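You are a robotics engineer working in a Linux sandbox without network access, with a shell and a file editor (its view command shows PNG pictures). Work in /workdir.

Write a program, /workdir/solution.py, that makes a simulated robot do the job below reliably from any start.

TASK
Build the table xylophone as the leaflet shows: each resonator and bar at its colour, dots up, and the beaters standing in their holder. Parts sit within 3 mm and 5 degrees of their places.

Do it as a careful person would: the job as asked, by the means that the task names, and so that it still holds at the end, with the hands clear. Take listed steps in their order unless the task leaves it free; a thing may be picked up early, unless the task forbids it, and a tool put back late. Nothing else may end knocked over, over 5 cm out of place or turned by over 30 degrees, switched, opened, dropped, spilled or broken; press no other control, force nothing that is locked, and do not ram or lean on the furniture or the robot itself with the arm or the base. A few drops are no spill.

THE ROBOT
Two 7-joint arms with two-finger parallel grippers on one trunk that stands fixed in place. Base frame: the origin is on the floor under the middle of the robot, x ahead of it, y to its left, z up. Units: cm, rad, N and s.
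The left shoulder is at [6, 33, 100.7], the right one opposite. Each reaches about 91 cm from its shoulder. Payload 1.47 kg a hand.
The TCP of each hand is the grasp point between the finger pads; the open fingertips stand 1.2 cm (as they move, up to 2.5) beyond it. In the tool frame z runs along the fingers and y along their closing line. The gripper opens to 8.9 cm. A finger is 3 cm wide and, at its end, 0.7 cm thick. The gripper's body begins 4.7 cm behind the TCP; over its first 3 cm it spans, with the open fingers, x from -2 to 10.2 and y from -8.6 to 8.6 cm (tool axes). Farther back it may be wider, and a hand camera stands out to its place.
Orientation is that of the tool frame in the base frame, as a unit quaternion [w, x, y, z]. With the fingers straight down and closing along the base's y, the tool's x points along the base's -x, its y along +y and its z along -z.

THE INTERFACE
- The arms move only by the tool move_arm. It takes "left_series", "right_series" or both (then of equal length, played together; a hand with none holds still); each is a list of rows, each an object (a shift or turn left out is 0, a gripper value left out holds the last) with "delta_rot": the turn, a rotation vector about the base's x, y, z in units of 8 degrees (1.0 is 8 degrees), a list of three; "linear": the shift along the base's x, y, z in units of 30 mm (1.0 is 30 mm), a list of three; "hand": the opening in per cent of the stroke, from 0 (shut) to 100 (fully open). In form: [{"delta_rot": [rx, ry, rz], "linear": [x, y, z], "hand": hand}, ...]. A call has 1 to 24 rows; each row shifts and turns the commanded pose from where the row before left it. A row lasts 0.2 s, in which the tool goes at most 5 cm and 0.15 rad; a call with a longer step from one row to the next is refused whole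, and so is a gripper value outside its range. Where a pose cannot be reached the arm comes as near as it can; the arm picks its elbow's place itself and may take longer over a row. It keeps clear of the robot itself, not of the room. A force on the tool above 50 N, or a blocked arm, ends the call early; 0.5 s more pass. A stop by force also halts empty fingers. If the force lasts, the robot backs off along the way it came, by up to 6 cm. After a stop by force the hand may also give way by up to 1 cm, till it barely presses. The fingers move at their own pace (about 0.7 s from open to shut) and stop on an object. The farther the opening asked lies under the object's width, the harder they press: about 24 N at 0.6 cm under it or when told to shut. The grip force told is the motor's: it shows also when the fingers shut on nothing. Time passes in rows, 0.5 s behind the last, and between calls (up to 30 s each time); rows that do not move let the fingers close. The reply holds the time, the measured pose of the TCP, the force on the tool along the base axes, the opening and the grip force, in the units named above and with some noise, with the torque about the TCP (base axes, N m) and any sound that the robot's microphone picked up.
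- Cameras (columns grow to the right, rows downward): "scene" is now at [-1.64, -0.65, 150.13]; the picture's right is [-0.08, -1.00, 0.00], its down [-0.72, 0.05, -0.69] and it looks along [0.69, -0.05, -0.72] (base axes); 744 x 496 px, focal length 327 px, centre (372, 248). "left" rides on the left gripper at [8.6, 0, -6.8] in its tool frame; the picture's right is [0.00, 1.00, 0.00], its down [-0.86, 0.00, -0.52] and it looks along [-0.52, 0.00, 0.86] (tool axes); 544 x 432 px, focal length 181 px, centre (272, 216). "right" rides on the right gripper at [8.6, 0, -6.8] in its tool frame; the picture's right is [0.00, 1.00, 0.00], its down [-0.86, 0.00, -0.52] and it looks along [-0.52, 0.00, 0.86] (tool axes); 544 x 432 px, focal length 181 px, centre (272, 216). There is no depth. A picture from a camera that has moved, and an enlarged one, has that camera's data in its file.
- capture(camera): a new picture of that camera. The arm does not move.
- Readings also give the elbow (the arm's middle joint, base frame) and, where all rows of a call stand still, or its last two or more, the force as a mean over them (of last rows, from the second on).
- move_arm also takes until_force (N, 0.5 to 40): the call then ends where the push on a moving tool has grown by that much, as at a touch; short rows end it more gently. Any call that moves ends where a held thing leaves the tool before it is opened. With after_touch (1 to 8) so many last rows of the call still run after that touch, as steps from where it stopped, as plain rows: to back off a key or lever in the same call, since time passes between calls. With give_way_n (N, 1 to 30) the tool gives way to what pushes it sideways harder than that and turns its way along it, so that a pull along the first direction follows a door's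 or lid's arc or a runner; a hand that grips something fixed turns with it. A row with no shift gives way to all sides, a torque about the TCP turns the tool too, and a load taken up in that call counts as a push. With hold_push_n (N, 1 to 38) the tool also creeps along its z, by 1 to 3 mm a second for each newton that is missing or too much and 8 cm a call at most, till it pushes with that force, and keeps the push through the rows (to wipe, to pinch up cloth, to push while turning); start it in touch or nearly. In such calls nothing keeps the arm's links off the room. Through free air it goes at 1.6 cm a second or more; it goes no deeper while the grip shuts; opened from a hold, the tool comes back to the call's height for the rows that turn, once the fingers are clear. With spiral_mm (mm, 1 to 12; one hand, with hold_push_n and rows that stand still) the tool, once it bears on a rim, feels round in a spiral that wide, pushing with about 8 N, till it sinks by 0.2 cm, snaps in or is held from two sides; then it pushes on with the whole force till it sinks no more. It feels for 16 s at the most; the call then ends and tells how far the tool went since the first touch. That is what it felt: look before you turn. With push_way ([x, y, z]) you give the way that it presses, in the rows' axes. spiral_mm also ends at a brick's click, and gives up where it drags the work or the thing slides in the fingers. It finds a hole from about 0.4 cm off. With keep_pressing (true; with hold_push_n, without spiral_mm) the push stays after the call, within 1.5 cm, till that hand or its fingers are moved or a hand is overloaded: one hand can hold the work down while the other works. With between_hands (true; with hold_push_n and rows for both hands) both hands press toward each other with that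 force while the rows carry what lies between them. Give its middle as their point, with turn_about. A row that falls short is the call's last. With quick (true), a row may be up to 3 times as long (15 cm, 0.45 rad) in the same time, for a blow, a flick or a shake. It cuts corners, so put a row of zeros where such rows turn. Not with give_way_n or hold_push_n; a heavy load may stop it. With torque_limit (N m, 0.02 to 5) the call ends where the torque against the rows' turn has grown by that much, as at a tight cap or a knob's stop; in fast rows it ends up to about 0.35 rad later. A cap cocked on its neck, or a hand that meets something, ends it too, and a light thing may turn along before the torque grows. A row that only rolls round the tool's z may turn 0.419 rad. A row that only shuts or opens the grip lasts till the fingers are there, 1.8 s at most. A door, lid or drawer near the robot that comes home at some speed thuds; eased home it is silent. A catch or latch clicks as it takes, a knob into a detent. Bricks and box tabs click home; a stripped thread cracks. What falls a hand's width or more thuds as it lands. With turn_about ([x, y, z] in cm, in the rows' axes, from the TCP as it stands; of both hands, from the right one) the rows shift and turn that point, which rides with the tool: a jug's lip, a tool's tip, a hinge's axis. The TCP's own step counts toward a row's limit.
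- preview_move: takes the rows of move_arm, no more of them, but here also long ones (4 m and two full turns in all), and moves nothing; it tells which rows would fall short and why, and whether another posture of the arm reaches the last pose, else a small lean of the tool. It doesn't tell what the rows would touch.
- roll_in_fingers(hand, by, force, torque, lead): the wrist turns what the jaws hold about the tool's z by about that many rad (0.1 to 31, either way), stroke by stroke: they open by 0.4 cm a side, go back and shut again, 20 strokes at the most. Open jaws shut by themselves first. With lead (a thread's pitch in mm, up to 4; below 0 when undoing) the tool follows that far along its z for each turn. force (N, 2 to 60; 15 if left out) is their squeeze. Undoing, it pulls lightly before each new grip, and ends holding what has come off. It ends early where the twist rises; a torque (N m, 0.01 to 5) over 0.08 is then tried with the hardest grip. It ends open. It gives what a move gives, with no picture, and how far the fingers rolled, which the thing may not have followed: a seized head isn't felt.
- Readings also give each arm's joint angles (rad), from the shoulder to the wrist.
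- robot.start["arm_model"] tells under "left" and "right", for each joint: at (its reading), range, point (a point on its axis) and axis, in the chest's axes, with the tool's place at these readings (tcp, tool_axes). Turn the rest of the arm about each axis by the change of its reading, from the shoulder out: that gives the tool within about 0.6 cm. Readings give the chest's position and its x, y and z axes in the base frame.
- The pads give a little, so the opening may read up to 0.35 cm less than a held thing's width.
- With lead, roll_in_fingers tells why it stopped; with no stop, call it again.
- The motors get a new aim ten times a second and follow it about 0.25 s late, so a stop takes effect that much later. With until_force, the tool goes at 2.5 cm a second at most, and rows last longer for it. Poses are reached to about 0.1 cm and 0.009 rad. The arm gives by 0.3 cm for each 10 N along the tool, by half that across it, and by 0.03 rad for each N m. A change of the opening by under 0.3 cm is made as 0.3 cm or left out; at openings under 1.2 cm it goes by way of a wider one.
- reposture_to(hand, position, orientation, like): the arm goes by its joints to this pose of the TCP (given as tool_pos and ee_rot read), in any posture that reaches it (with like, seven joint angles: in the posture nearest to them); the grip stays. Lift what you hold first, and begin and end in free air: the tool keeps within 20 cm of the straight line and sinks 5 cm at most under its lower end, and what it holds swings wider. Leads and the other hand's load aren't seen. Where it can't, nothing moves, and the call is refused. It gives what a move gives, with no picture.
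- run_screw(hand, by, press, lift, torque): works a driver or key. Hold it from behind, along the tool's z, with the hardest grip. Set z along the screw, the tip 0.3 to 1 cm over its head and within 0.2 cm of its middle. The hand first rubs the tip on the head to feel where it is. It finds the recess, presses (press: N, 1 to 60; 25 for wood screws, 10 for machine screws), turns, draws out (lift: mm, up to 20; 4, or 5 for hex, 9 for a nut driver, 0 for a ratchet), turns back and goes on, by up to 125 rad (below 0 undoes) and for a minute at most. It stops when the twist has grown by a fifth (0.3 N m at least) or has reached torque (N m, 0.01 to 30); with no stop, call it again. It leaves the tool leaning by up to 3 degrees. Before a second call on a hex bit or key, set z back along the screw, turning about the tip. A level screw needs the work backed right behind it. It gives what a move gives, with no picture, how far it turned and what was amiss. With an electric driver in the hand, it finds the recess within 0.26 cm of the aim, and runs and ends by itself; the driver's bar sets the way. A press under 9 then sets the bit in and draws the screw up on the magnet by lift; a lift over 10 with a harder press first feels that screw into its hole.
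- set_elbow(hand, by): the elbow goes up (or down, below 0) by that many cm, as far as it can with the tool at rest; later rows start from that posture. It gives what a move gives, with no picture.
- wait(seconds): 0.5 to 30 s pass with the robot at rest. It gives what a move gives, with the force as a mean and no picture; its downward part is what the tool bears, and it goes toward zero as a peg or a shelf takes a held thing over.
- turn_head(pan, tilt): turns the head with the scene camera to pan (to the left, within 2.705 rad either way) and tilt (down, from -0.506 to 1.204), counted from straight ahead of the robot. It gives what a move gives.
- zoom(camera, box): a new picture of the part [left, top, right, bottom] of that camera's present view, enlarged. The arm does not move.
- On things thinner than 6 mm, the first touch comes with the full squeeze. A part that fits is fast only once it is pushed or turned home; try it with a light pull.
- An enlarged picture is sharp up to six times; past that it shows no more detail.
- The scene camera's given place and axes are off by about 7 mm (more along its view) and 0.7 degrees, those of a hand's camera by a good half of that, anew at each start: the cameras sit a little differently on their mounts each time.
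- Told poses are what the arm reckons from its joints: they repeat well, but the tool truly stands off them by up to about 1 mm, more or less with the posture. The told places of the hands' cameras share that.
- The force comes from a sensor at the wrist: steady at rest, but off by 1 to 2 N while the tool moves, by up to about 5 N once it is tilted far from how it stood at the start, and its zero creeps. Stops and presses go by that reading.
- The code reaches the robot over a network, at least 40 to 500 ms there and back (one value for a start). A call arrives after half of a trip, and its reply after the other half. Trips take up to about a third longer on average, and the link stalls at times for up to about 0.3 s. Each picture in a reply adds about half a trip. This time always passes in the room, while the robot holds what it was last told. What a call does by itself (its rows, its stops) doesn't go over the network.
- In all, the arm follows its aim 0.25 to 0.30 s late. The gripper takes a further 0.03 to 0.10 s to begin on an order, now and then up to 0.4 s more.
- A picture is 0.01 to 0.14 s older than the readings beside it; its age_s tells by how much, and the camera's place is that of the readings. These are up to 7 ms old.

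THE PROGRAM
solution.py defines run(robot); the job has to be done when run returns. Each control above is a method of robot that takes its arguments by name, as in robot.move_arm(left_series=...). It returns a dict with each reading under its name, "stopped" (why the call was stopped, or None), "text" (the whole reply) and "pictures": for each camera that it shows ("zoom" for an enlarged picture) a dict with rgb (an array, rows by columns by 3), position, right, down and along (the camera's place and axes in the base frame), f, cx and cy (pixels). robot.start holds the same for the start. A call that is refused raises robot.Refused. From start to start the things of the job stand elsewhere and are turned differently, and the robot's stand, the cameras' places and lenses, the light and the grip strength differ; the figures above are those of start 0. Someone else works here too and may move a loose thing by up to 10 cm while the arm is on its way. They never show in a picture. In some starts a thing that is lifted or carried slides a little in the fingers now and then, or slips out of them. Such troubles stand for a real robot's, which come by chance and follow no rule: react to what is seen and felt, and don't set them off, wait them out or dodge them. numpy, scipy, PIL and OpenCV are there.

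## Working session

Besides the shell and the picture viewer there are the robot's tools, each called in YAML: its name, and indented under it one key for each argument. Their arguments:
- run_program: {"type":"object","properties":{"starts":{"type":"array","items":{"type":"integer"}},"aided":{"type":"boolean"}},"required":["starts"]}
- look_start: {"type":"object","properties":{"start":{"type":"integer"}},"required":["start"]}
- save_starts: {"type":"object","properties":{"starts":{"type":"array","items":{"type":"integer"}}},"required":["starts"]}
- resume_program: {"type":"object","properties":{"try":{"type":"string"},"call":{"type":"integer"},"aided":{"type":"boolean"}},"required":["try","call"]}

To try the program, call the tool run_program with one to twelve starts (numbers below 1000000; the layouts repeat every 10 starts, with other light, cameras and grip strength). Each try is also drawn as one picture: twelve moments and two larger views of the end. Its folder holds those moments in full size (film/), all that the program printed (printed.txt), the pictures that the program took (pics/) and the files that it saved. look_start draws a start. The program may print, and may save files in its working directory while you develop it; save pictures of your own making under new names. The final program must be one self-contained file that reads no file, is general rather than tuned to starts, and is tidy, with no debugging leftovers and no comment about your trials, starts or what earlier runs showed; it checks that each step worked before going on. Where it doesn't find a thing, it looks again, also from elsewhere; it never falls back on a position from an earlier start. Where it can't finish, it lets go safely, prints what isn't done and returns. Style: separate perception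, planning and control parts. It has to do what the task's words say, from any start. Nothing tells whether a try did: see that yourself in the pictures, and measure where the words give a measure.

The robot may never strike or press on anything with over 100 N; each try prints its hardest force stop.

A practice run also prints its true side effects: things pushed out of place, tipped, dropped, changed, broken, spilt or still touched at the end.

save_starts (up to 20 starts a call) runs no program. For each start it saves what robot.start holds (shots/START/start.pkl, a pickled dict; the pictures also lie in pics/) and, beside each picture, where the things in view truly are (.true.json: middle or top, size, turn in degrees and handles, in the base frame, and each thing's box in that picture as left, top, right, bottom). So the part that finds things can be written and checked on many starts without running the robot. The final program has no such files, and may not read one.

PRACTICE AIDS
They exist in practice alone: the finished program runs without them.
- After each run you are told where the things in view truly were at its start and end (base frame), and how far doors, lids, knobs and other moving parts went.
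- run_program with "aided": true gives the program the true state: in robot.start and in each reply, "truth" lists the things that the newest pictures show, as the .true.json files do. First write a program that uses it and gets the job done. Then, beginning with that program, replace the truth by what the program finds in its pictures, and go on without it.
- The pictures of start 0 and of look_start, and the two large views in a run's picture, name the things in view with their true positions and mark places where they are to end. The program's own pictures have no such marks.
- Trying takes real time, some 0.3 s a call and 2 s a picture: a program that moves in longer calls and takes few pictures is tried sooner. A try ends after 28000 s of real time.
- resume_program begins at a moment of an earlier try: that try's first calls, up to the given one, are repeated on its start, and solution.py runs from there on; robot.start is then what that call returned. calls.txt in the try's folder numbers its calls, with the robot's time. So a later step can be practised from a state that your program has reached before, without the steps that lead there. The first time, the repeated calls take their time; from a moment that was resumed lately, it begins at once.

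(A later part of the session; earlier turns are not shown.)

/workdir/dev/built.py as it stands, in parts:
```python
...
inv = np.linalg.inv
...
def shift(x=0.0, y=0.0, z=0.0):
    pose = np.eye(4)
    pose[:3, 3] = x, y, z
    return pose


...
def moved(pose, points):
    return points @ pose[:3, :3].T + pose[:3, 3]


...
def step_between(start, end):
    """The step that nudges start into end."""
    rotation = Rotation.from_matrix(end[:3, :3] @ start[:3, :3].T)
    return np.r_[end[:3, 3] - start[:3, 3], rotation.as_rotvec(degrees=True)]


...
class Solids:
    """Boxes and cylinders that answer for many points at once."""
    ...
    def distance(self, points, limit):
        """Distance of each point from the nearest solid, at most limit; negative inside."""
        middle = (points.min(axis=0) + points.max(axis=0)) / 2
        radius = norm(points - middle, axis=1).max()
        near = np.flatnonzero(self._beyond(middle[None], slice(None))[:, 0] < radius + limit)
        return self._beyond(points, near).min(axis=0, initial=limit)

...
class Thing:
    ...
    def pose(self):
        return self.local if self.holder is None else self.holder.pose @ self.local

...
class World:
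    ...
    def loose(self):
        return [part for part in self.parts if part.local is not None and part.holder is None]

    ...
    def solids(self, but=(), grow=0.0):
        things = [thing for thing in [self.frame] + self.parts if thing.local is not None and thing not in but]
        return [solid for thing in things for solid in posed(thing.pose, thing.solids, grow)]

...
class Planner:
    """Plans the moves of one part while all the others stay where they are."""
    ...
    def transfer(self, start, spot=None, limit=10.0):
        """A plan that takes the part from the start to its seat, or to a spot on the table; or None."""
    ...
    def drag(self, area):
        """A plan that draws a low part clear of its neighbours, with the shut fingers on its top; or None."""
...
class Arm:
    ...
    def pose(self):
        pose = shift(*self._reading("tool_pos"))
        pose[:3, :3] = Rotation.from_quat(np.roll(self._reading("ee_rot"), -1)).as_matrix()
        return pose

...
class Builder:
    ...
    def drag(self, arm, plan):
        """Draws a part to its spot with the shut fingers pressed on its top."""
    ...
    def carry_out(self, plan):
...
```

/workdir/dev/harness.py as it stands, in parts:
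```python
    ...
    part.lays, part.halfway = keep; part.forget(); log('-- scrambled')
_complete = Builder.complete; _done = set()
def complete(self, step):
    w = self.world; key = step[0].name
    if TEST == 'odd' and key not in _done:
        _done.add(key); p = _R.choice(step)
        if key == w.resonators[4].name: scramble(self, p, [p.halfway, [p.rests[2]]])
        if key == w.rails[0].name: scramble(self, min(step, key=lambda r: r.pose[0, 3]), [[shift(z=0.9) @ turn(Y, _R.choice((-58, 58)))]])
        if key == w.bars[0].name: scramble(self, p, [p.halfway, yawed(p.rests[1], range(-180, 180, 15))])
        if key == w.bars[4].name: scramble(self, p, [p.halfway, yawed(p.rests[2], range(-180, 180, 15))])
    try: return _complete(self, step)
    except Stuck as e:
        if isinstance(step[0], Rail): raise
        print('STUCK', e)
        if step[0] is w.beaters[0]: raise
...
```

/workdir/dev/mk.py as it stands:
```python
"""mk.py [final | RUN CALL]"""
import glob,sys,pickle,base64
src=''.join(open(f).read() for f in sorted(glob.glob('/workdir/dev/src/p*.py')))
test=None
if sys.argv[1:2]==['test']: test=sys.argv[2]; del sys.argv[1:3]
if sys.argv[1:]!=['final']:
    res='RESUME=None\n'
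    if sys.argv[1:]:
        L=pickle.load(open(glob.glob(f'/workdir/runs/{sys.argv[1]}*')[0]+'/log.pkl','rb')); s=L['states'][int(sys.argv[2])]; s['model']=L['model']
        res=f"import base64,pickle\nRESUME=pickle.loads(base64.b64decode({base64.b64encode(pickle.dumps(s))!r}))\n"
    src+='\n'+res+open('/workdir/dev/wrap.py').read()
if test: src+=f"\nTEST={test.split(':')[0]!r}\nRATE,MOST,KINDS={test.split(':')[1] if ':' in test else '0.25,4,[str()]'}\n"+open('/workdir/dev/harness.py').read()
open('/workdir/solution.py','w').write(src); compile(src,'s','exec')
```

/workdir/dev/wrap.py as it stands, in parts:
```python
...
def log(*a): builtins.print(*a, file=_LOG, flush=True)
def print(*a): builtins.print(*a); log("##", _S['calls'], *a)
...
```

```bash
cd /workdir/dev; python3 - <<'E'
s=open('harness.py').read()
s=s.replace("_complete = Builder.complete;","""def crowd(b, a):
    w = b.world
    try:
        for nb in sorted([p for p in w.loose() if isinstance(p, Bar) and p is not a], key=lambda p: -p.half_length):
            for side in (1, -1):
                spot = nb.pose @ shift(0, side * (2 * a.HALF_WIDTH + 3.5), 0); pl = Planner(w, b.chains, a)
                if Solids(w.solids([a, nb])).distance(moved(spot, pl.points), 3).min() < 1.5 or spot[0, 3] < 56: continue
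                if min(cv2.pointPolygonTest(b.area, tuple(q[:2]), True) for q in moved(spot, pl.points)) < -3: continue
                plan = pl.transfer(a.pose, spot)
                if not plan: continue
                log('-- crowd', a.name, nb.name); b.carry_out(plan)
                off = -side * nb.pose[:3, 1] * (abs((inv(nb.pose) @ a.pose)[1, 3]) - 2 * a.HALF_WIDTH - 0.4)
                pl = Planner(w, b.chains, a); pl._slides = lambda area: [off]; plan = pl.drag(b.area)
                if not plan: print('CROWD no drag plan'); return
                p0 = a.pose; b.carry_out(plan); print('CROWD dragged', a.name, off, step_between(p0, a.pose), 'gap', (inv(nb.pose) @ a.pose)[:3, 3]); return
        print('CROWD no plan', a.name)
    except Setback as e: print('CROWD setback', e)
_complete = Builder.complete;""")
s=s.replace("    try: return _complete(self, step)","""    if TEST == 'drag' and key not in _done and isinstance(step[0], Bar):
        _done.add(key); crowd(self, step[3])
    try: return _complete(self, step)""")
open('harness.py','w').write(s)
E
python3 mk.py test drag; echo ok
```

```text
ok
```

run_program:
  starts: [45,42,43]

```text
start 45: the program ran to its end; ended at 1336 s after 696 calls; force stops 0; side effects: none; picture: runs/027_start45/film.png
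truly, at the start (base frame, cm): xylophone frame middle [77.4, -0.8, 79.4], turned -90.0 degrees; pin rail middle [55.1, -0.6, 76.0], turned -87.0 degrees; pin rail middle [61.6, 0.5, 76.0], turned -90.0 degrees; red resonator middle [53.3, -28.4, 78.1], turned 100.0 degrees; red dot bar middle [78.0, 26.3, 74.7], turned -94.0 degrees; orange resonator middle [62.2, 31.6, 77.6], turned 84.0 degrees; orange dot bar middle [77.4, -37.1, 74.7], turned -91.0 degrees; yellow resonator middle [58.5, -48.9, 77.2], turned 89.0 degrees; yellow dot bar middle [82.0, 38.3, 74.7], turned -97.0 degrees; green resonator middle [57.0, 49.1, 77.1], turned 63.0 degrees; green dot bar middle [74.4, -25.9, 74.7], turned -88.0 degrees; teal resonator middle [63.0, -32.6, 76.7], turned 114.0 degrees; teal dot bar middle [73.4, -47.0, 74.7], turned -102.0 degrees; blue resonator middle [53.0, 29.6, 76.4], turned 85.0 degrees; blue dot bar middle [77.4, 32.0, 74.7], turned -90.0 degrees; purple resonator middle [56.0, -38.2, 76.2], turned 90.0 degrees
truly, at the end (base frame, cm): xylophone frame middle [77.4, -0.8, 79.4], turned -90.0 degrees; pin rail middle [82.1, 1.1, 85.4], turned -93.0 degrees; pin rail middle [72.6, 1.1, 85.4], turned -87.0 degrees; red resonator middle [77.3, 15.8, 80.7], turned 127.0 degrees; red dot bar middle [77.3, 15.8, 86.2], turned -89.0 degrees; orange resonator middle [77.3, 11.5, 81.2], turned 55.0 degrees; orange dot bar middle [77.3, 11.7, 86.2], turned -89.0 degrees; yellow resonator middle [77.3, 7.3, 81.6], turned 148.0 degrees; yellow dot bar middle [77.4, 7.5, 86.2], turned -89.0 degrees; green resonator middle [77.4, 3.2, 81.7], turned 41.0 degrees; green dot bar middle [77.4, 3.3, 86.2], turned -89.0 degrees; teal resonator middle [77.3, -1.1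, 82.1], turned 9.0 degrees; teal dot bar middle [77.4, -0.9, 86.2], turned -89.0 degrees; blue dot bar middle [77.4, -5.1, 86.2], turned -90.0 degrees; purple resonator middle [77.4, -9.5, 82.6], turned 121.0 degrees; purple dot bar middle [77.4, -9.3, 86.2], turned -90.0 degrees
Trying again: the left arm didn't get through: stopped in row 11 (left hand): the held thing left the tool; the commanded pose is now the measured one.
Trying again: the right arm didn't get through: stopped in row 12 (right hand): the held thing left the tool; the commanded pose is now the measured one.
Trying again: the left arm didn't get through: stopped in row 5 (left hand): the held thing left the tool; the commanded pose is now the measured one.
CROWD dragged green bar [-0.02 -3.14 -0.  ] [ 0.24 -3.14 -0.01 -0.   -0.   -3.77] gap [ 0.31  3.32 -0.03]
Trying again: the right arm didn't get through: out of reach.
CROWD setback the right arm didn't get through: out of reach
Trying again: the right arm didn't get through: out of reach.
The xylophone is built.

start 42: the program ran to its end; ended at 1029 s after 589 calls; force stops 0; side effects: none; picture: runs/027_start42/film.png
truly, at the start (base frame, cm): xylophone frame middle [77.9, 1.1, 79.4], turned -93.0 degrees; pin rail middle [51.8, -0.8, 76.0], turned -91.0 degrees; pin rail middle [60.6, 1.9, 76.0], turned -92.0 degrees; red resonator middle [57.0, -31.4, 78.1], turned 95.0 degrees; red dot bar middle [73.2, 26.9, 74.7], turned -91.0 degrees; orange resonator middle [54.2, 32.3, 77.6], turned 88.0 degrees; orange dot bar middle [74.2, -39.2, 74.7], turned -92.0 degrees; yellow resonator middle [55.2, -46.2, 77.2], turned 82.0 degrees; yellow dot bar middle [76.0, 38.5, 74.7], turned -86.0 degrees; green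 resonator middle [54.3, 46.0, 77.1], turned 54.0 degrees; green dot bar middle [75.8, -26.2, 74.7], turned -89.0 degrees; teal resonator middle [57.4, -19.9, 76.7], turned 94.0 degrees; teal dot bar middle [78.0, -49.0, 74.7], turned -121.0 degrees; blue resonator middle [60.9, 37.4, 76.4], turned 93.0 degrees; blue dot bar middle [76.7, 32.5, 74.7], turned -87.0 degrees; purple resonator middle [59.0, -38.6, 76.2], turned 76.0 degrees
truly, at the end (base frame, cm): xylophone frame middle [77.9, 1.1, 79.4], turned -93.0 degrees; pin rail middle [82.7, 2.7, 85.4], turned -96.0 degrees; pin rail middle [73.3, 3.3, 85.4], turned -90.0 degrees; red resonator middle [78.9, 17.6, 80.7], turned 120.0 degrees; red dot bar middle [78.9, 17.7, 86.2], turned -94.0 degrees; orange resonator middle [78.6, 13.4, 81.2], turned 83.0 degrees; orange dot bar middle [78.6, 13.6, 86.2], turned -94.0 degrees; yellow resonator middle [78.3, 9.3, 81.6], turned 130.0 degrees; yellow dot bar middle [78.3, 9.4, 86.2], turned -93.0 degrees; green resonator middle [78.1, 5.0, 81.7], turned 1.0 degrees; green dot bar middle [78.1, 5.2, 86.2], turned -93.0 degrees; teal resonator middle [77.9, 0.9, 82.1], turned 101.0 degrees; teal dot bar middle [77.9, 1.0, 86.2], turned -93.0 degrees; blue resonator middle [77.6, -3.3, 82.4], turned 64.0 degrees; blue dot bar middle [77.7, -3.3, 86.2], turned -93.0 degrees; purple resonator middle [77.3, -7.6, 82.6], turned 109.0 degrees
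CROWD dragged green bar [-0.14 -3.03  0.  ] [-0.17 -2.79 -0.02  0.    0.01 -7.11] gap [ 0.03  3.93 -0.03]
CROWD setback the right arm didn't get through: out of reach
The xylophone is built.

start 43: the program ran to its end; ended at 1019 s after 602 calls; force stops 0; side effects: none; picture: runs/027_start43/film.png
truly, at the start (base frame, cm): xylophone frame middle [78.9, -0.9, 79.4], turned -85.0 degrees; pin rail middle [56.2, 0.0, 76.0], turned -89.0 degrees; pin rail middle [60.4, -0.1, 76.0], turned -88.0 degrees; red resonator middle [57.8, -32.7, 78.1], turned 76.0 degrees; red dot bar middle [73.1, 26.6, 74.7], turned -94.0 degrees; orange resonator middle [67.0, 33.3, 77.6], turned 94.0 degrees; orange dot bar middle [77.5, -38.9, 74.7], turned -91.0 degrees; yellow resonator middle [60.1, -48.3, 77.2], turned 114.0 degrees; yellow dot bar middle [72.7, 38.3, 74.7], turned -90.0 degrees; green resonator middle [53.2, 36.8, 77.1], turned 102.0 degrees; green dot bar middle [75.0, -26.4, 74.7], turned -86.0 degrees; teal resonator middle [61.2, -26.3, 76.7], turned 101.0 degrees; teal dot bar middle [75.9, -45.0, 74.7], turned -96.0 degrees; blue resonator middle [57.7, 42.7, 76.4], turned 73.0 degrees; blue dot bar middle [83.5, 33.0, 74.7], turned -89.0 degrees; purple resonator middle [61.8, -39.7, 76.2], turned 61.0 degrees
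truly, at the end (base frame, cm): xylophone frame middle [78.9, -0.9, 79.4], turned -85.0 degrees; pin rail middle [74.0, 0.6, 85.4], turned -82.0 degrees; pin rail middle [83.5, 1.4, 85.4], turned -88.0 degrees; red resonator middle [77.6, 15.6, 80.7], turned 95.0 degrees; red dot bar middle [77.5, 15.6, 86.2], turned -85.0 degrees; orange resonator middle [77.9, 11.5, 81.2], turned 92.0 degrees; orange dot bar middle [77.9, 11.5, 86.2], turned -85.0 degrees; yellow resonator middle [78.2, 7.2, 81.6], turned 163.0 degrees; yellow dot bar middle [78.3, 7.4, 86.2], turned -85.0 degrees; green resonator middle [78.7, 3.1, 81.7], turned 59.0 degrees; green dot bar middle [78.6, 3.2, 86.2], turned -85.0 degrees; teal resonator middle [79.0, -1.1, 82.1], turned 131.0 degrees; teal dot bar middle [78.9, -1.0, 86.2], turned -85.0 degrees; blue resonator middle [79.3, -5.3, 82.4], turned 33.0 degrees; blue dot bar middle [79.2, -5.2, 86.2], turned -85.0 degrees; purple resonator middle [79.6, -9.4, 82.6], turned 74.0 degrees
Trying again: the left arm didn't get through: stopped in row 3 (left hand): the held thing left the tool; the commanded pose is now the measured one.
CROWD setback the right arm didn't get through: out of reach
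CROWD setback the right arm didn't get through: out of reach
Trying again: the right arm didn't get through: out of reach.
The xylophone is built.
```

```bash
cd /workdir/runs; for s in 45 42 43; do echo "=== $s"; grep -n -A22 "DRAG" 027_start$s/out.txt | grep -v "follow_frame" | cut -c1-190 | head -70; done
```

```text
=== 45
535:== 395 cpu33 green bar right c0.0/0.0 STAGEDRAG pick [ 74.94 -25.61  78.2 ] az-0.0 p35.0 r0.0 o0 place [ 74.92 -28.75  78.2 ] az-0.0 p35.0 r0.0
536- 396 t757 move r n13 [ 59.93 -25.47 106.06] az-0.1 p62.3 r-0.3 w4.53 F[-2.7, -2.3, -0.6]   
537- 397 t759 repo r n0 [ 60.02 -25.64 106.03] az-0.1 p34.9 r-0.0 w4.53 F[-2.0, -2.2, -0.3]   
538- 398 t762 move r n10 [ 74.91 -25.62  87.1 ] az-0.1 p35.2 r-0.0 w0.0 F[-2.2, -2.0, -0.2]   
539- 399 look right
540-       follow_loose green bar [ 0.02 -0.02 -0.   -0.   -0.    0.12] s1.00 n78
541- 400 t765 move r n6 [ 74.87 -25.54  80.72] az0.0 p35.2 r0.0 w0.0 F[-2.2, -1.9, -0.2]   
542- 401 t769 move r n18 [ 74.94 -25.56  78.2 ] az-0.1 p35.2 r-0.0 w0.0 F[-2.3, -2.1, 0.1] G stopped in row 16 (right hand): the force on the tool changed by as much as was asked; the comman
543- 402 t772 move r n9 [ 75.13 -28.77  78.2 ] az-0.3 p35.6 r0.0 w0.0 F[-2.4, -2.2, 5.9]   
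544- 403 t774 move r n8 [ 74.88 -28.69  86.69] az0.6 p35.1 r-0.1 w0.0 F[-2.1, -2.1, -0.4]   
545- 404 look right
546-       follow_loose green bar [ 0.24  0.02 -0.   -0.    0.   -3.89] s1.00 n54
547-## 404 CROWD dragged green bar [-0.02 -3.14 -0.  ] [ 0.24 -3.14 -0.01 -0.   -0.   -3.77] gap [ 0.31  3.32 -0.03]
548-== 404 cpu34 red bar left c1.2/0.8  pick [72.33 26.55 77.14] az-4.6 p55.9 r0.0 o4.5 place [71.65 15.57 88.56] az1.0 p56.0 r-0.2
549- 405 t778 move r n12 [ 59.72 -28.66 105.53] az0.8 p34.7 r0.0 w0.0 F[-2.1, -1.5, -0.2]   
550- 406 t781 repo r n0 [ 38.06 -56.01 108.02] az0.0 p44.9 r-0.2 w0.0 F[-2.6, -2.1, -0.7]   
551- 407 t783 repo l n0 [ 60.03  26.49 106.08] az-4.4 p55.8 r-0.2 w1.68 F[0.6, -1.9, -0.1]   
552- 408 t786 move l n10 [72.31 26.63 86.16] az-5.0 p56.0 r0.3 w4.49 F[0.1, -1.2, -0.6]   
553- 409 look left
554-       follow_loose red bar [ 0.03  0.02  0.   -0.   -0.04  0.14] s0.98 n213
555- 410 t789 move l n6 [72.37 26.65 79.63] az-4.8 p56.0 r0.3 w4.49 F[0.7, -1.2, -0.5]   
556- 411 look left
557-       follow_loose red bar [-0.01 -0.02  0.   -0.   -0.03  0.03] s0.99 n219
--
637:== 467 cpu37 green bar right c0.0/0.0 STAGEDRAG pick [ 75.17 -28.75  78.19] az-0.0 p35.0 r0.0 o0 place [ 73.86 -26.06  78.19] az-0.0 p35.0 r0.0
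638- 468 t900 move l n11 [ 59.95   7.13 106.01] az1.5 p55.0 r-0.2 w3.61 F[1.0, -1.6, -0.4]   
639- 469 t904 repo l n0 [ 37.98  56.   108.02] az0.1 p45.0 r0.0 w3.61 F[1.3, -1.3, -0.2]   
640- 470 t906 repo r n0 [ 60.09 -28.55 106.04] az-0.3 p35.0 r0.3 w3.61 F[-2.6, -1.8, -0.9]   
641- 471 t909 move r n10 [ 75.09 -28.93  87.12] az0.2 p34.8 r-0.1 w0.0 F[-2.6, -1.9, -0.8]   
642- 472 look right
643-       follow_loose green bar [ 0.05  0.06 -0.   -0.    0.   -0.6 ] s0.98 n59
644- 473 t912 move r n6 [ 75.13 -28.94  80.75] az-0.3 p34.9 r-0.2 w0.0 F[-2.7, -2.0, -0.5]   
645- 474 t916 move r n18 [ 75.16 -28.94  78.19] az-0.3 p34.9 r-0.2 w0.0 F[-2.6, -2.1, -0.2] G stopped in row 16 (right hand): the force on the tool changed by as much as was asked; the comma
646- 475 t919 move r n9 [ 74.1  -26.12  78.17] az-0.1 p35.5 r-0.2 w0.0 F[-2.7, -2.6, 6.3]   
647- 476 t921 move r n8 [ 73.85 -26.3   86.59] az-0.0 p35.0 r-0.2 w0.0 F[-3.0, -1.8, -0.8]   
648-## 476 Trying again: the right arm didn't get through: out of reach.
649- 477 t924 move r n10 [ 59.98 -26.2  106.01] az-0.3 p35.0 r-0.2 w0.0 F[-2.5, -2.3, -0.6]   
650- 478 t926 repo r n0 [ 37.98 -56.   107.98] az0.1 p45.0 r-0.1 w0.0 F[-2.8, -2.1, -1.0]   
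651- 480 look scene
652- 481 look scene
653- 482 look scene
654- 483 look scene
656-== 483 cpu38 green bar right c1.0/0.1  pick [ 71.39 -25.78  77.06] az-4.7 p55.9 r-0.0 o4.5 place [74.64  3.01 88.68] az1.0 p56.0 r-0.1
657- 484 t934 repo r n0 [ 59.96 -25.72 106.05] az-5.0 p56.1 r0.3 w0.0 F[-3.1, -2.8, -0.9]   
658- 485 t937 move r n10 [ 71.49 -25.86  86.06] az-4.5 p55.8 r-0.3 w4.53 F[-3.1, -2.2, -0.8]   
659- 486 look right
--
708:== 519 cpu40 pink bar right c0.0/0.0 STAGEDRAG pick [ 74.78 -40.38  78.12] az-0.0 p35.0 r0.0 o0 place [ 74.09 -43.54  78.1 ] az-0.0 p35.0 r0.0
709- 520 t997 move r n13 [ 59.97 -40.15 106.04] az-12.4 p55.6 r0.1 w4.53 F[-3.3, -2.3, -1.4]   
710- 521 t1001 repo r n0 [ 59.97 -40.43 106.04] az0.1 p35.0 r0.0 w4.53 F[-2.5, -2.5, -1.0]   
711- 522 t1004 move r n10 [ 74.76 -40.28  87.12] az-0.1 p35.0 r-0.0 w0.0 F[-2.8, -2.7, -0.9]   
712- 523 look right
713-       follow_loose pink bar [-0.02 -0.03 -0.01  0.   -0.    0.2 ] s1.00 n66
714- 524 t1006 move r n6 [ 74.78 -40.36  80.59] az-0.1 p35.0 r-0.0 w0.0 F[-2.8, -2.0, -0.7]   
715- 525 t1010 move r n18 [ 74.81 -40.4   78.19] az-0.1 p35.0 r-0.0 w0.0 F[-2.5, -2.3, -0.1] G stopped in row 16 (right hand): the force on the tool changed by as much as was asked; the comm
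716- 526 t1013 move r n10 [ 74.34 -43.32  78.2 ] az-0.1 p35.6 r-0.0 w0.0 F[-1.8, -0.5, 5.6]   
717- 527 t1016 move r n8 [ 74.07 -43.48  86.56] az-0.1 p35.0 r-0.0 w0.0 F[-2.3, -2.3, -0.9]   
718-## 527 CROWD setback the right arm didn't get through: out of reach
719-== 527 cpu40 blue bar left c0.4/0.0  pick [76.2  31.82 77.15] az-0.6 p56.0 r0.0 o4.5 place [76.21 -5.19 88.54] az0.7 p56.2 r0.2
720- 528 t1019 move r n10 [ 59.98 -43.49 106.02] az-0.1 p35.2 r-0.0 w0.0 F[-2.3, -2.4, -0.9]   
721- 529 t1021 repo r n0 [ 37.94 -55.95 107.99] az-0.1 p45.0 r-0.0 w0.0 F[-2.9, -2.6, -0.8]   
722- 530 t1026 repo l n0 [ 60.05  31.78 106.03] az-0.7 p56.1 r0.2 w3.61 F[0.5, -1.5, -0.7]   
723- 531 t1030 move l n11 [76.13 31.82 86.19] az-0.3 p56.0 r-0.3 w4.53 F[0.5, -1.8, -0.4]   
724- 532 look left
725-       follow_loose blue bar [-0.02  0.09 -0.01 -0.   -0.04  0.25] s1.00 n198
726- 533 t1032 move l n6 [76.09 31.95 79.68] az-0.3 p56.0 r-0.3 w4.53 F[0.6, -1.5, -0.7]   
727- 534 look left
728-       follow_loose blue bar [-0.03 -0.02 -0.02 -0.    0.01 -0.03] s1.00 n178
729- 535 t1034 move l n2 [76.09 31.95 79.69] az-0.3 p56.0 r-0.3 w4.53 F[0.7, -1.6, -0.7]   
730- 536 t1036 move l n8 [76.11 31.92 77.1 ] az-0.4 p56.0 r-0.3 w4.53 F[0.6, -1.7, -0.5] G  
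=== 42
414:== 301 cpu25 green bar right c0.0/0.0 STAGEDRAG pick [ 72.71 -26.9   78.  ] az-0.0 p35.0 r0.0 o0 place [ 72.58 -29.93  78.  ] az-0.0 p35.0 r0.0
415- 302 t527 move r n12 [ 60.01 -26.69 105.8 ] az-3.0 p55.6 r-0.1 w4.52 F[-1.4, 1.9, 0.2]   
416- 303 t531 repo r n0 [ 60.03 -26.92 105.77] az0.1 p35.2 r-0.2 w4.52 F[-0.9, 1.2, 0.1]   
417- 304 t534 move r n10 [ 72.72 -26.83  87.  ] az0.1 p35.0 r0.0 w0.0 F[-1.0, 1.3, 0.3]   
418- 305 look right
419-       follow_loose green bar [-0.07  0.02 -0.01  0.    0.01 -0.27] s0.99 n76
420- 306 t536 move r n6 [ 72.66 -26.85  80.52] az0.1 p35.1 r0.0 w0.0 F[-0.9, 1.3, 0.0]   
421- 307 t540 move r n18 [ 72.72 -26.86  78.15] az0.0 p35.0 r0.0 w0.0 F[-1.0, 1.0, 0.6] G stopped in row 15 (right hand): the force on the tool changed by as much as was asked; the commanded
422- 308 t542 move r n9 [ 72.63 -29.66  78.15] az0.4 p35.5 r-0.2 w0.0 F[-0.2, 3.2, 5.9]   
423- 309 t545 move r n8 [ 72.49 -29.92  86.67] az-0.2 p34.7 r0.1 w0.0 F[-0.6, 0.9, 0.1]   
424- 310 look right
425-       follow_loose green bar [ 0.04  0.22 -0.01  0.    0.   -6.84] s0.96 n64
426-## 310 CROWD dragged green bar [-0.14 -3.03  0.  ] [-0.17 -2.79 -0.02  0.    0.01 -7.11] gap [ 0.03  3.93 -0.03]
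427-== 310 cpu25 red bar left c0.5/0.0  pick [71.99 27.05 76.89] az-0.8 p55.9 r-0.0 o4.5 place [77.69 17.73 88.49] az-3.8 p56.0 r0.2
428- 311 t548 move r n11 [ 59.86 -30.13 105.36] az-1.3 p34.0 r0.6 w0.0 F[-0.8, 0.8, -0.1]   
429- 312 t550 repo r n0 [ 37.98 -56.03 107.98] az0.4 p45.2 r-0.2 w0.0 F[-1.4, 1.4, 0.1]   
430- 313 t554 repo l n0 [ 59.98  27.06 105.78] az-0.8 p55.9 r-0.1 w1.68 F[0.7, 0.1, 0.4]   
431- 314 t557 move l n10 [72.   27.06 85.86] az-0.9 p55.9 r-0.1 w4.49 F[0.5, 0.0, 0.4]   
432- 315 look left
433-       follow_loose red bar [ 0.06 -0.13  0.09 -0.   -0.05  0.06] s0.97 n189
434- 316 t559 move l n6 [72.05 26.84 79.54] az-0.9 p55.9 r-0.1 w4.49 F[0.5, 0.1, 0.5]   
435- 317 look left
436-       follow_loose red bar [-0.    0.02  0.11  0.   -0.08 -0.04] s0.99 n171
--
572:== 411 cpu30 pink bar right c0.0/0.0 STAGEDRAG pick [ 81.3  -43.25  77.93] az-15.0 p35.0 r0.0 o0 place [ 79.67 -45.95  77.93] az-15.0 p35.0 r0.0
573- 412 t722 move r n14 [ 59.99 -42.53 105.79] az-31.6 p56.0 r0.5 w4.52 F[-1.7, 1.2, -0.5]   
574- 413 t725 repo r n0 [ 59.98 -43.29 105.78] az-15.2 p35.1 r0.0 w4.52 F[-0.7, 0.8, -0.2]   
575- 414 t728 move r n12 [ 81.38 -43.18  86.89] az-15.0 p35.0 r-0.0 w0.0 F[-1.0, 0.8, 0.1]   
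576- 415 look right
577-       follow_loose pink bar [ 0.01  0.01 -0.01  0.    0.   -0.08] s0.99 n66
578- 416 t730 move r n6 [ 81.36 -43.2   80.41] az-15.0 p35.1 r-0.1 w0.0 F[-0.9, 0.7, 0.1]   
579- 417 t734 move r n18 [ 81.4  -43.18  78.15] az-15.0 p35.1 r-0.1 w0.0 F[-1.0, 0.7, 0.5] G stopped in row 15 (right hand): the force on the tool changed by as much as was asked; the comman
580- 418 t737 move r n9 [ 79.91 -46.03  78.14] az-14.9 p35.5 r-0.1 w0.0 F[0.8, 0.7, 5.1]   
581- 419 t739 move r n8 [ 79.77 -45.94  86.55] az-15.2 p35.0 r0.1 w0.0 F[-0.8, 0.8, -0.2]   
582-## 419 CROWD setback the right arm didn't get through: out of reach
583-== 419 cpu30 blue bar left c0.4/0.0  pick [75.66 32.41 76.95] az3.5 p56.0 r-0.0 o4.5 place [76.42 -3.12 88.39] az-3.4 p55.5 r0.0
584- 420 t742 move r n11 [ 59.98 -45.97 105.76] az-15.1 p35.0 r0.1 w0.0 F[-0.9, 1.3, 0.0]   
585- 421 t744 repo r n0 [ 37.93 -56.02 108.  ] az-0.1 p45.0 r-0.0 w0.0 F[-1.0, 1.2, 0.1]   
586- 422 t748 repo l n0 [ 60.05  32.43 105.81] az3.5 p55.9 r0.0 w3.6 F[0.4, -0.2, 0.5]   
587- 423 t751 move l n11 [75.63 32.42 85.94] az3.5 p55.9 r0.0 w4.52 F[0.3, 0.0, 0.7]   
588- 424 look left
589-       follow_loose blue bar [-0.16  0.01  0.04  0.   -0.01 -0.15] s1.00 n179
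590- 425 t753 move l n6 [75.49 32.38 79.48] az3.5 p55.9 r0.0 w4.52 F[0.4, -0.1, 0.7]   
591- 426 look left
592-       follow_loose blue bar [ 0.02 -0.02  0.09  0.   -0.03  0.02] s0.99 n171
593- 427 t755 move l n2 [75.49 32.43 79.59] az3.5 p55.9 r0.0 w4.52 F[0.4, 0.0, 0.6]   
594- 428 t757 move l n8 [75.5  32.35 77.05] az3.5 p55.9 r0.0 w4.52 F[0.4, 0.1, 0.5] G  
--
646:== 463 cpu33 teal bar right c0.0/0.0 STAGEDRAG pick [ 77.72 -49.02  77.92] az-15.0 p35.0 r0.0 o0 place [ 74.8  -49.73  77.92] az-15.0 p35.0 r0.0
647- 464 t816 move l n11 [ 59.97  -7.28 105.62] az-3.8 p55.4 r0.3 w3.6 F[0.4, 0.0, 0.5]   
648- 465 t820 repo l n0 [ 37.96  56.02 107.97] az-0.1 p45.0 r0.1 w3.6 F[0.1, -0.1, 0.5]   
649- 466 t822 repo r n0 [ 60.02 -48.97 105.76] az-14.9 p35.0 r-0.0 w0.0 F[-1.1, 0.4, -0.1]   
650- 467 t825 move r n11 [ 77.69 -49.09  86.94] az-14.7 p35.0 r-0.1 w0.0 F[-1.0, 0.8, 0.0]   
651- 468 look right
652-       follow_loose teal bar [ 0.03  0.05 -0.    0.    0.   -0.17] s0.98 n58
653- 469 t827 move r n6 [ 77.69 -49.02  80.46] az-14.7 p35.0 r-0.1 w0.0 F[-0.9, 1.0, 0.1]   
654- 470 t831 move r n18 [ 77.76 -49.02  78.15] az-14.7 p35.0 r-0.1 w0.0 F[-0.9, 0.6, 0.5] G stopped in row 15 (right hand): the force on the tool changed by as much as was asked; the comman
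655- 471 t833 move r n9 [ 75.03 -49.72  78.16] az-14.6 p35.6 r-0.2 w0.0 F[-0.4, 1.7, 5.9]   
656- 472 t836 move r n8 [ 74.86 -49.7   86.63] az-14.9 p35.1 r-0.0 w0.0 F[-1.1, 1.1, -0.1]   
657- 473 look right
658-       follow_loose teal bar [ 0.29 -0.   -0.01  0.    0.    0.72] s0.97 n84
659-== 473 cpu34 teal bar right c0.8/0.0  pick [ 74.25 -49.11  76.78] az-30.7 p55.8 r-0.0 o4.5 place [76.67  1.12 88.77] az-3.9 p55.9 r0.4
660- 474 t840 move r n12 [ 59.78 -49.69 105.23] az-15.6 p34.7 r0.1 w0.0 F[-1.0, 0.8, 0.0]   
661- 475 t841 move r n2 [ 59.81 -49.69 105.8 ] az-15.6 p34.7 r0.1 w0.0 F[-0.8, 0.9, 0.1]   
662- 476 t843 repo r n0 [ 59.95 -49.09 105.79] az-30.6 p55.6 r0.0 w0.0 F[-1.7, 1.4, -0.5]   
663- 477 t846 move r n11 [ 74.3  -49.06  85.77] az-30.9 p56.0 r-0.2 w4.52 F[-1.9, 1.3, -0.1]   
664- 478 look right
665-       follow_loose teal bar [ 0.02 -0.03  0.02 -0.01 -0.03  0.08] s0.98 n181
666- 479 t848 move r n6 [ 74.3  -49.11  79.29] az-30.9 p56.0 r-0.2 w4.52 F[-1.5, 1.4, -0.4]   
667- 480 look right
=== 43
462:== 335 cpu33 green bar right c0.0/0.0 STAGEDRAG pick [ 80.06 -26.1   78.29] az15.0 p35.0 r0.0 o0 place [ 79.92 -29.25  78.29] az15.0 p35.0 r0.0
463- 336 t564 move r n13 [ 59.92 -25.8  106.05] az-3.0 p56.4 r0.3 w4.52 F[-1.4, 0.6, -0.2]   
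464- 337 t566 repo r n0 [ 60.   -26.1  106.11] az14.9 p35.2 r0.0 w4.52 F[-1.0, 0.6, -0.2]   
465- 338 t570 move r n11 [ 80.02 -26.08  87.22] az15.2 p34.9 r-0.1 w0.0 F[-1.1, 0.4, -0.1]   
466- 339 look right
467-       follow_loose green bar [-0.04  0.05 -0.01  0.    0.01 -0.06] s1.00 n79
468- 340 t572 move r n6 [ 80.06 -26.07  80.68] az15.2 p34.9 r-0.1 w0.0 F[-0.7, 0.7, -0.3]   
469- 341 t575 move r n18 [ 80.06 -26.07  78.3 ] az14.9 p34.9 r-0.0 w0.0 F[-0.9, 0.6, 0.0] G stopped in row 15 (right hand): the force on the tool changed by as much as was asked; the command
470- 342 t578 move r n9 [ 80.08 -28.89  78.3 ] az15.3 p35.5 r-0.1 w0.0 F[-0.7, 2.6, 5.8]   
471- 343 t580 move r n8 [ 79.83 -29.19  86.71] az15.0 p34.9 r0.0 w0.0 F[-0.9, 0.4, 0.0]   
472-## 343 CROWD setback the right arm didn't get through: out of reach
473-== 343 cpu33 red bar left c0.3/0.0  pick [71.91 26.83 77.11] az-3.6 p55.8 r-0.0 o4.5 place [76.29 15.57 88.52] az5.4 p55.9 r0.1
474- 344 t583 move r n11 [ 60.02 -29.21 106.01] az14.9 p35.0 r0.0 w0.0 F[-1.1, 0.5, -0.2]   
475- 345 t585 repo r n0 [ 37.95 -56.05 107.98] az-0.1 p45.0 r0.1 w0.0 F[-0.9, 0.0, 0.3]   
476- 346 t589 repo l n0 [ 60.03  26.81 106.04] az-3.6 p55.6 r-0.1 w3.17 F[-0.8, -0.6, -0.3]   
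477- 347 t592 move l n10 [71.93 26.89 86.02] az-3.5 p56.1 r-0.2 w4.49 F[-0.8, -0.3, -0.4]   
478- 348 look left
479-       follow_loose red bar [-0.   -0.1  -0.01 -0.    0.01 -0.2 ] s1.00 n163
480- 349 t594 move l n6 [71.87 26.78 79.65] az-4.1 p56.2 r0.3 w4.49 F[-0.7, -0.6, -0.3]   
481- 350 look left
482-       follow_loose red bar [ 0.01 -0.04 -0.03  0.    0.01  0.06] s1.00 n162
483- 351 t595 move l n2 [71.87 26.78 79.66] az-4.1 p56.2 r0.3 w4.49 F[-0.6, -0.6, -0.2]   
484- 352 t597 move l n8 [71.87 26.77 76.98] az-4.1 p56.2 r0.3 w4.49 F[-0.5, -0.5, -0.3] G  
--
616:== 444 cpu37 pink bar right c0.0/0.0 STAGEDRAG pick [ 76.45 -38.37  78.25] az-0.0 p35.0 r0.0 o0 place [ 76.13 -41.52  78.24] az-0.0 p35.0 r0.0
617- 445 t747 move r n13 [ 59.99 -38.2  105.98] az-6.1 p55.9 r0.4 w4.52 F[-1.5, 0.2, -0.3]   
618- 446 t748 repo r n0 [ 60.03 -38.38 106.04] az-0.1 p35.2 r0.1 w4.52 F[-1.2, 0.0, 0.3]   
619- 447 t751 move r n11 [ 76.46 -38.31  87.28] az0.5 p34.9 r-0.4 w0.0 F[-1.2, 0.2, -0.3]   
620- 448 look right
621-       follow_loose pink bar [-0.    0.03  0.   -0.   -0.   -0.11] s0.91 n67
622- 449 t754 move r n6 [ 76.46 -38.27  80.8 ] az0.6 p35.0 r-0.3 w0.0 F[-1.0, 0.1, -0.3]   
623- 450 t757 move r n18 [ 76.48 -38.36  78.28] az0.5 p34.9 r-0.4 w0.0 F[-1.1, 0.3, 0.6] G stopped in row 16 (right hand): the force on the tool changed by as much as was asked; the commande
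624- 451 t760 move r n9 [ 76.31 -41.36  78.29] az0.8 p35.5 r-0.4 w0.0 F[-1.4, 1.7, 6.1]   
625- 452 t762 move r n8 [ 76.09 -41.53  86.74] az0.8 p35.0 r-0.4 w0.0 F[-1.3, 0.2, 0.0]   
626-## 452 CROWD setback the right arm didn't get through: out of reach
627-== 452 cpu38 blue bar left c0.5/0.0  pick [82.11 32.92 77.07] az0.9 p55.8 r0.0 o4.5 place [78.16 -5.24 88.65] az5.6 p56.0 r0.2
628- 453 t765 move r n10 [ 60.05 -41.52 106.04] az0.3 p34.8 r-0.3 w0.0 F[-1.1, 0.1, -0.4]   
629- 454 t767 repo r n0 [ 37.96 -55.99 107.95] az0.1 p45.0 r-0.1 w0.0 F[-1.3, 0.5, -0.5]   
630- 455 t771 repo l n0 [ 60.    32.91 106.04] az1.1 p56.0 r-0.1 w3.6 F[-0.5, -0.8, -1.1]   
631- 456 t774 move l n12 [82.15 32.92 86.08] az0.9 p55.8 r0.1 w4.52 F[-0.4, -0.4, -0.7]   
632- 457 look left
633-       follow_loose blue bar [ 0.09  0.   -0.04  0.    0.03  0.01] s1.00 n168
634- 458 t776 move l n6 [82.24 32.95 79.51] az0.4 p55.5 r0.2 w4.52 F[-0.5, -0.5, -1.0]   
635- 459 look left
636-       follow_loose blue bar [ 0.03 -0.02 -0.03  0.    0.01  0.04] s1.00 n154
637- 460 t778 move l n2 [82.24 32.96 79.52] az0.4 p55.7 r0.1 w4.52 F[-0.5, -0.6, -1.1]   
638- 461 t780 move l n8 [82.31 32.96 76.97] az0.4 p55.5 r0.2 w4.52 F[-0.5, -0.6, -0.9] G  
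--
685:== 492 cpu40 teal bar right c0.0/0.0 STAGEDRAG pick [ 75.76 -44.96  78.18] az-15.0 p35.0 r0.0 o0 place [ 74.   -47.39  78.18] az-15.0 p35.0 r0.0
686- 493 t835 move l n11 [ 59.97  -9.52 106.06] az5.0 p55.3 r0.5 w3.6 F[-0.4, -0.8, -1.0]   
687- 494 t838 repo l n0 [ 38.04  56.03 108.01] az0.1 p44.9 r-0.1 w3.6 F[-0.2, -0.7, -0.6]   
688- 495 t840 repo r n0 [ 60.02 -44.98 106.04] az-15.3 p34.9 r0.0 w0.0 F[-1.2, 0.0, -0.3]   
689- 496 t843 move r n11 [ 75.73 -44.94  87.23] az-14.6 p35.0 r-0.0 w0.0 F[-1.1, 0.3, -0.2]   
690- 497 look right
691-       follow_loose teal bar [ 0.04  0.04 -0.   -0.    0.   -0.29] s0.91 n50
692- 498 t845 move r n6 [ 75.83 -44.82  80.73] az-14.6 p35.0 r-0.0 w0.0 F[-1.1, 0.1, -0.3]   
693- 499 t849 move r n18 [ 75.8  -44.87  78.31] az-14.6 p35.0 r-0.0 w0.0 F[-1.1, 0.5, 0.2] G stopped in row 15 (right hand): the force on the tool changed by as much as was asked; the comman
694- 500 t852 move r n9 [ 74.26 -47.25  78.3 ] az-15.0 p35.7 r-0.0 w0.0 F[0.4, 0.3, 4.8]   
695- 501 t854 move r n8 [ 74.   -47.26  86.71] az-14.9 p35.2 r-0.0 w0.0 F[-0.9, 0.4, 0.0]   
696-## 501 Trying again: the right arm didn't get through: out of reach.
697- 502 t856 move r n10 [ 59.98 -47.29 106.1 ] az-14.9 p35.2 r-0.0 w0.0 F[-1.2, 0.2, -0.1]   
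698- 503 t858 repo r n0 [ 37.97 -55.96 108.03] az-0.1 p45.0 r-0.1 w0.0 F[-1.1, 0.5, -0.2]   
699- 505 look scene
700- 506 look scene
701- 507 look scene
702- 508 look scene
704-== 508 cpu41 teal bar right c0.6/0.0  pick [ 73.02 -47.27  77.05] az-6.1 p55.9 r-0.1 o4.5 place [77.78 -1.03 88.65] az4.9 p55.6 r0.3
705- 509 t865 repo r n0 [ 60.06 -47.21 106.04] az-6.0 p56.0 r-0.3 w0.0 F[-1.5, 0.5, -0.2]   
706- 510 t867 move r n10 [ 72.93 -47.3   86.06] az-6.4 p55.9 r0.2 w4.49 F[-1.7, 0.3, -0.3]   
707- 511 look right
```

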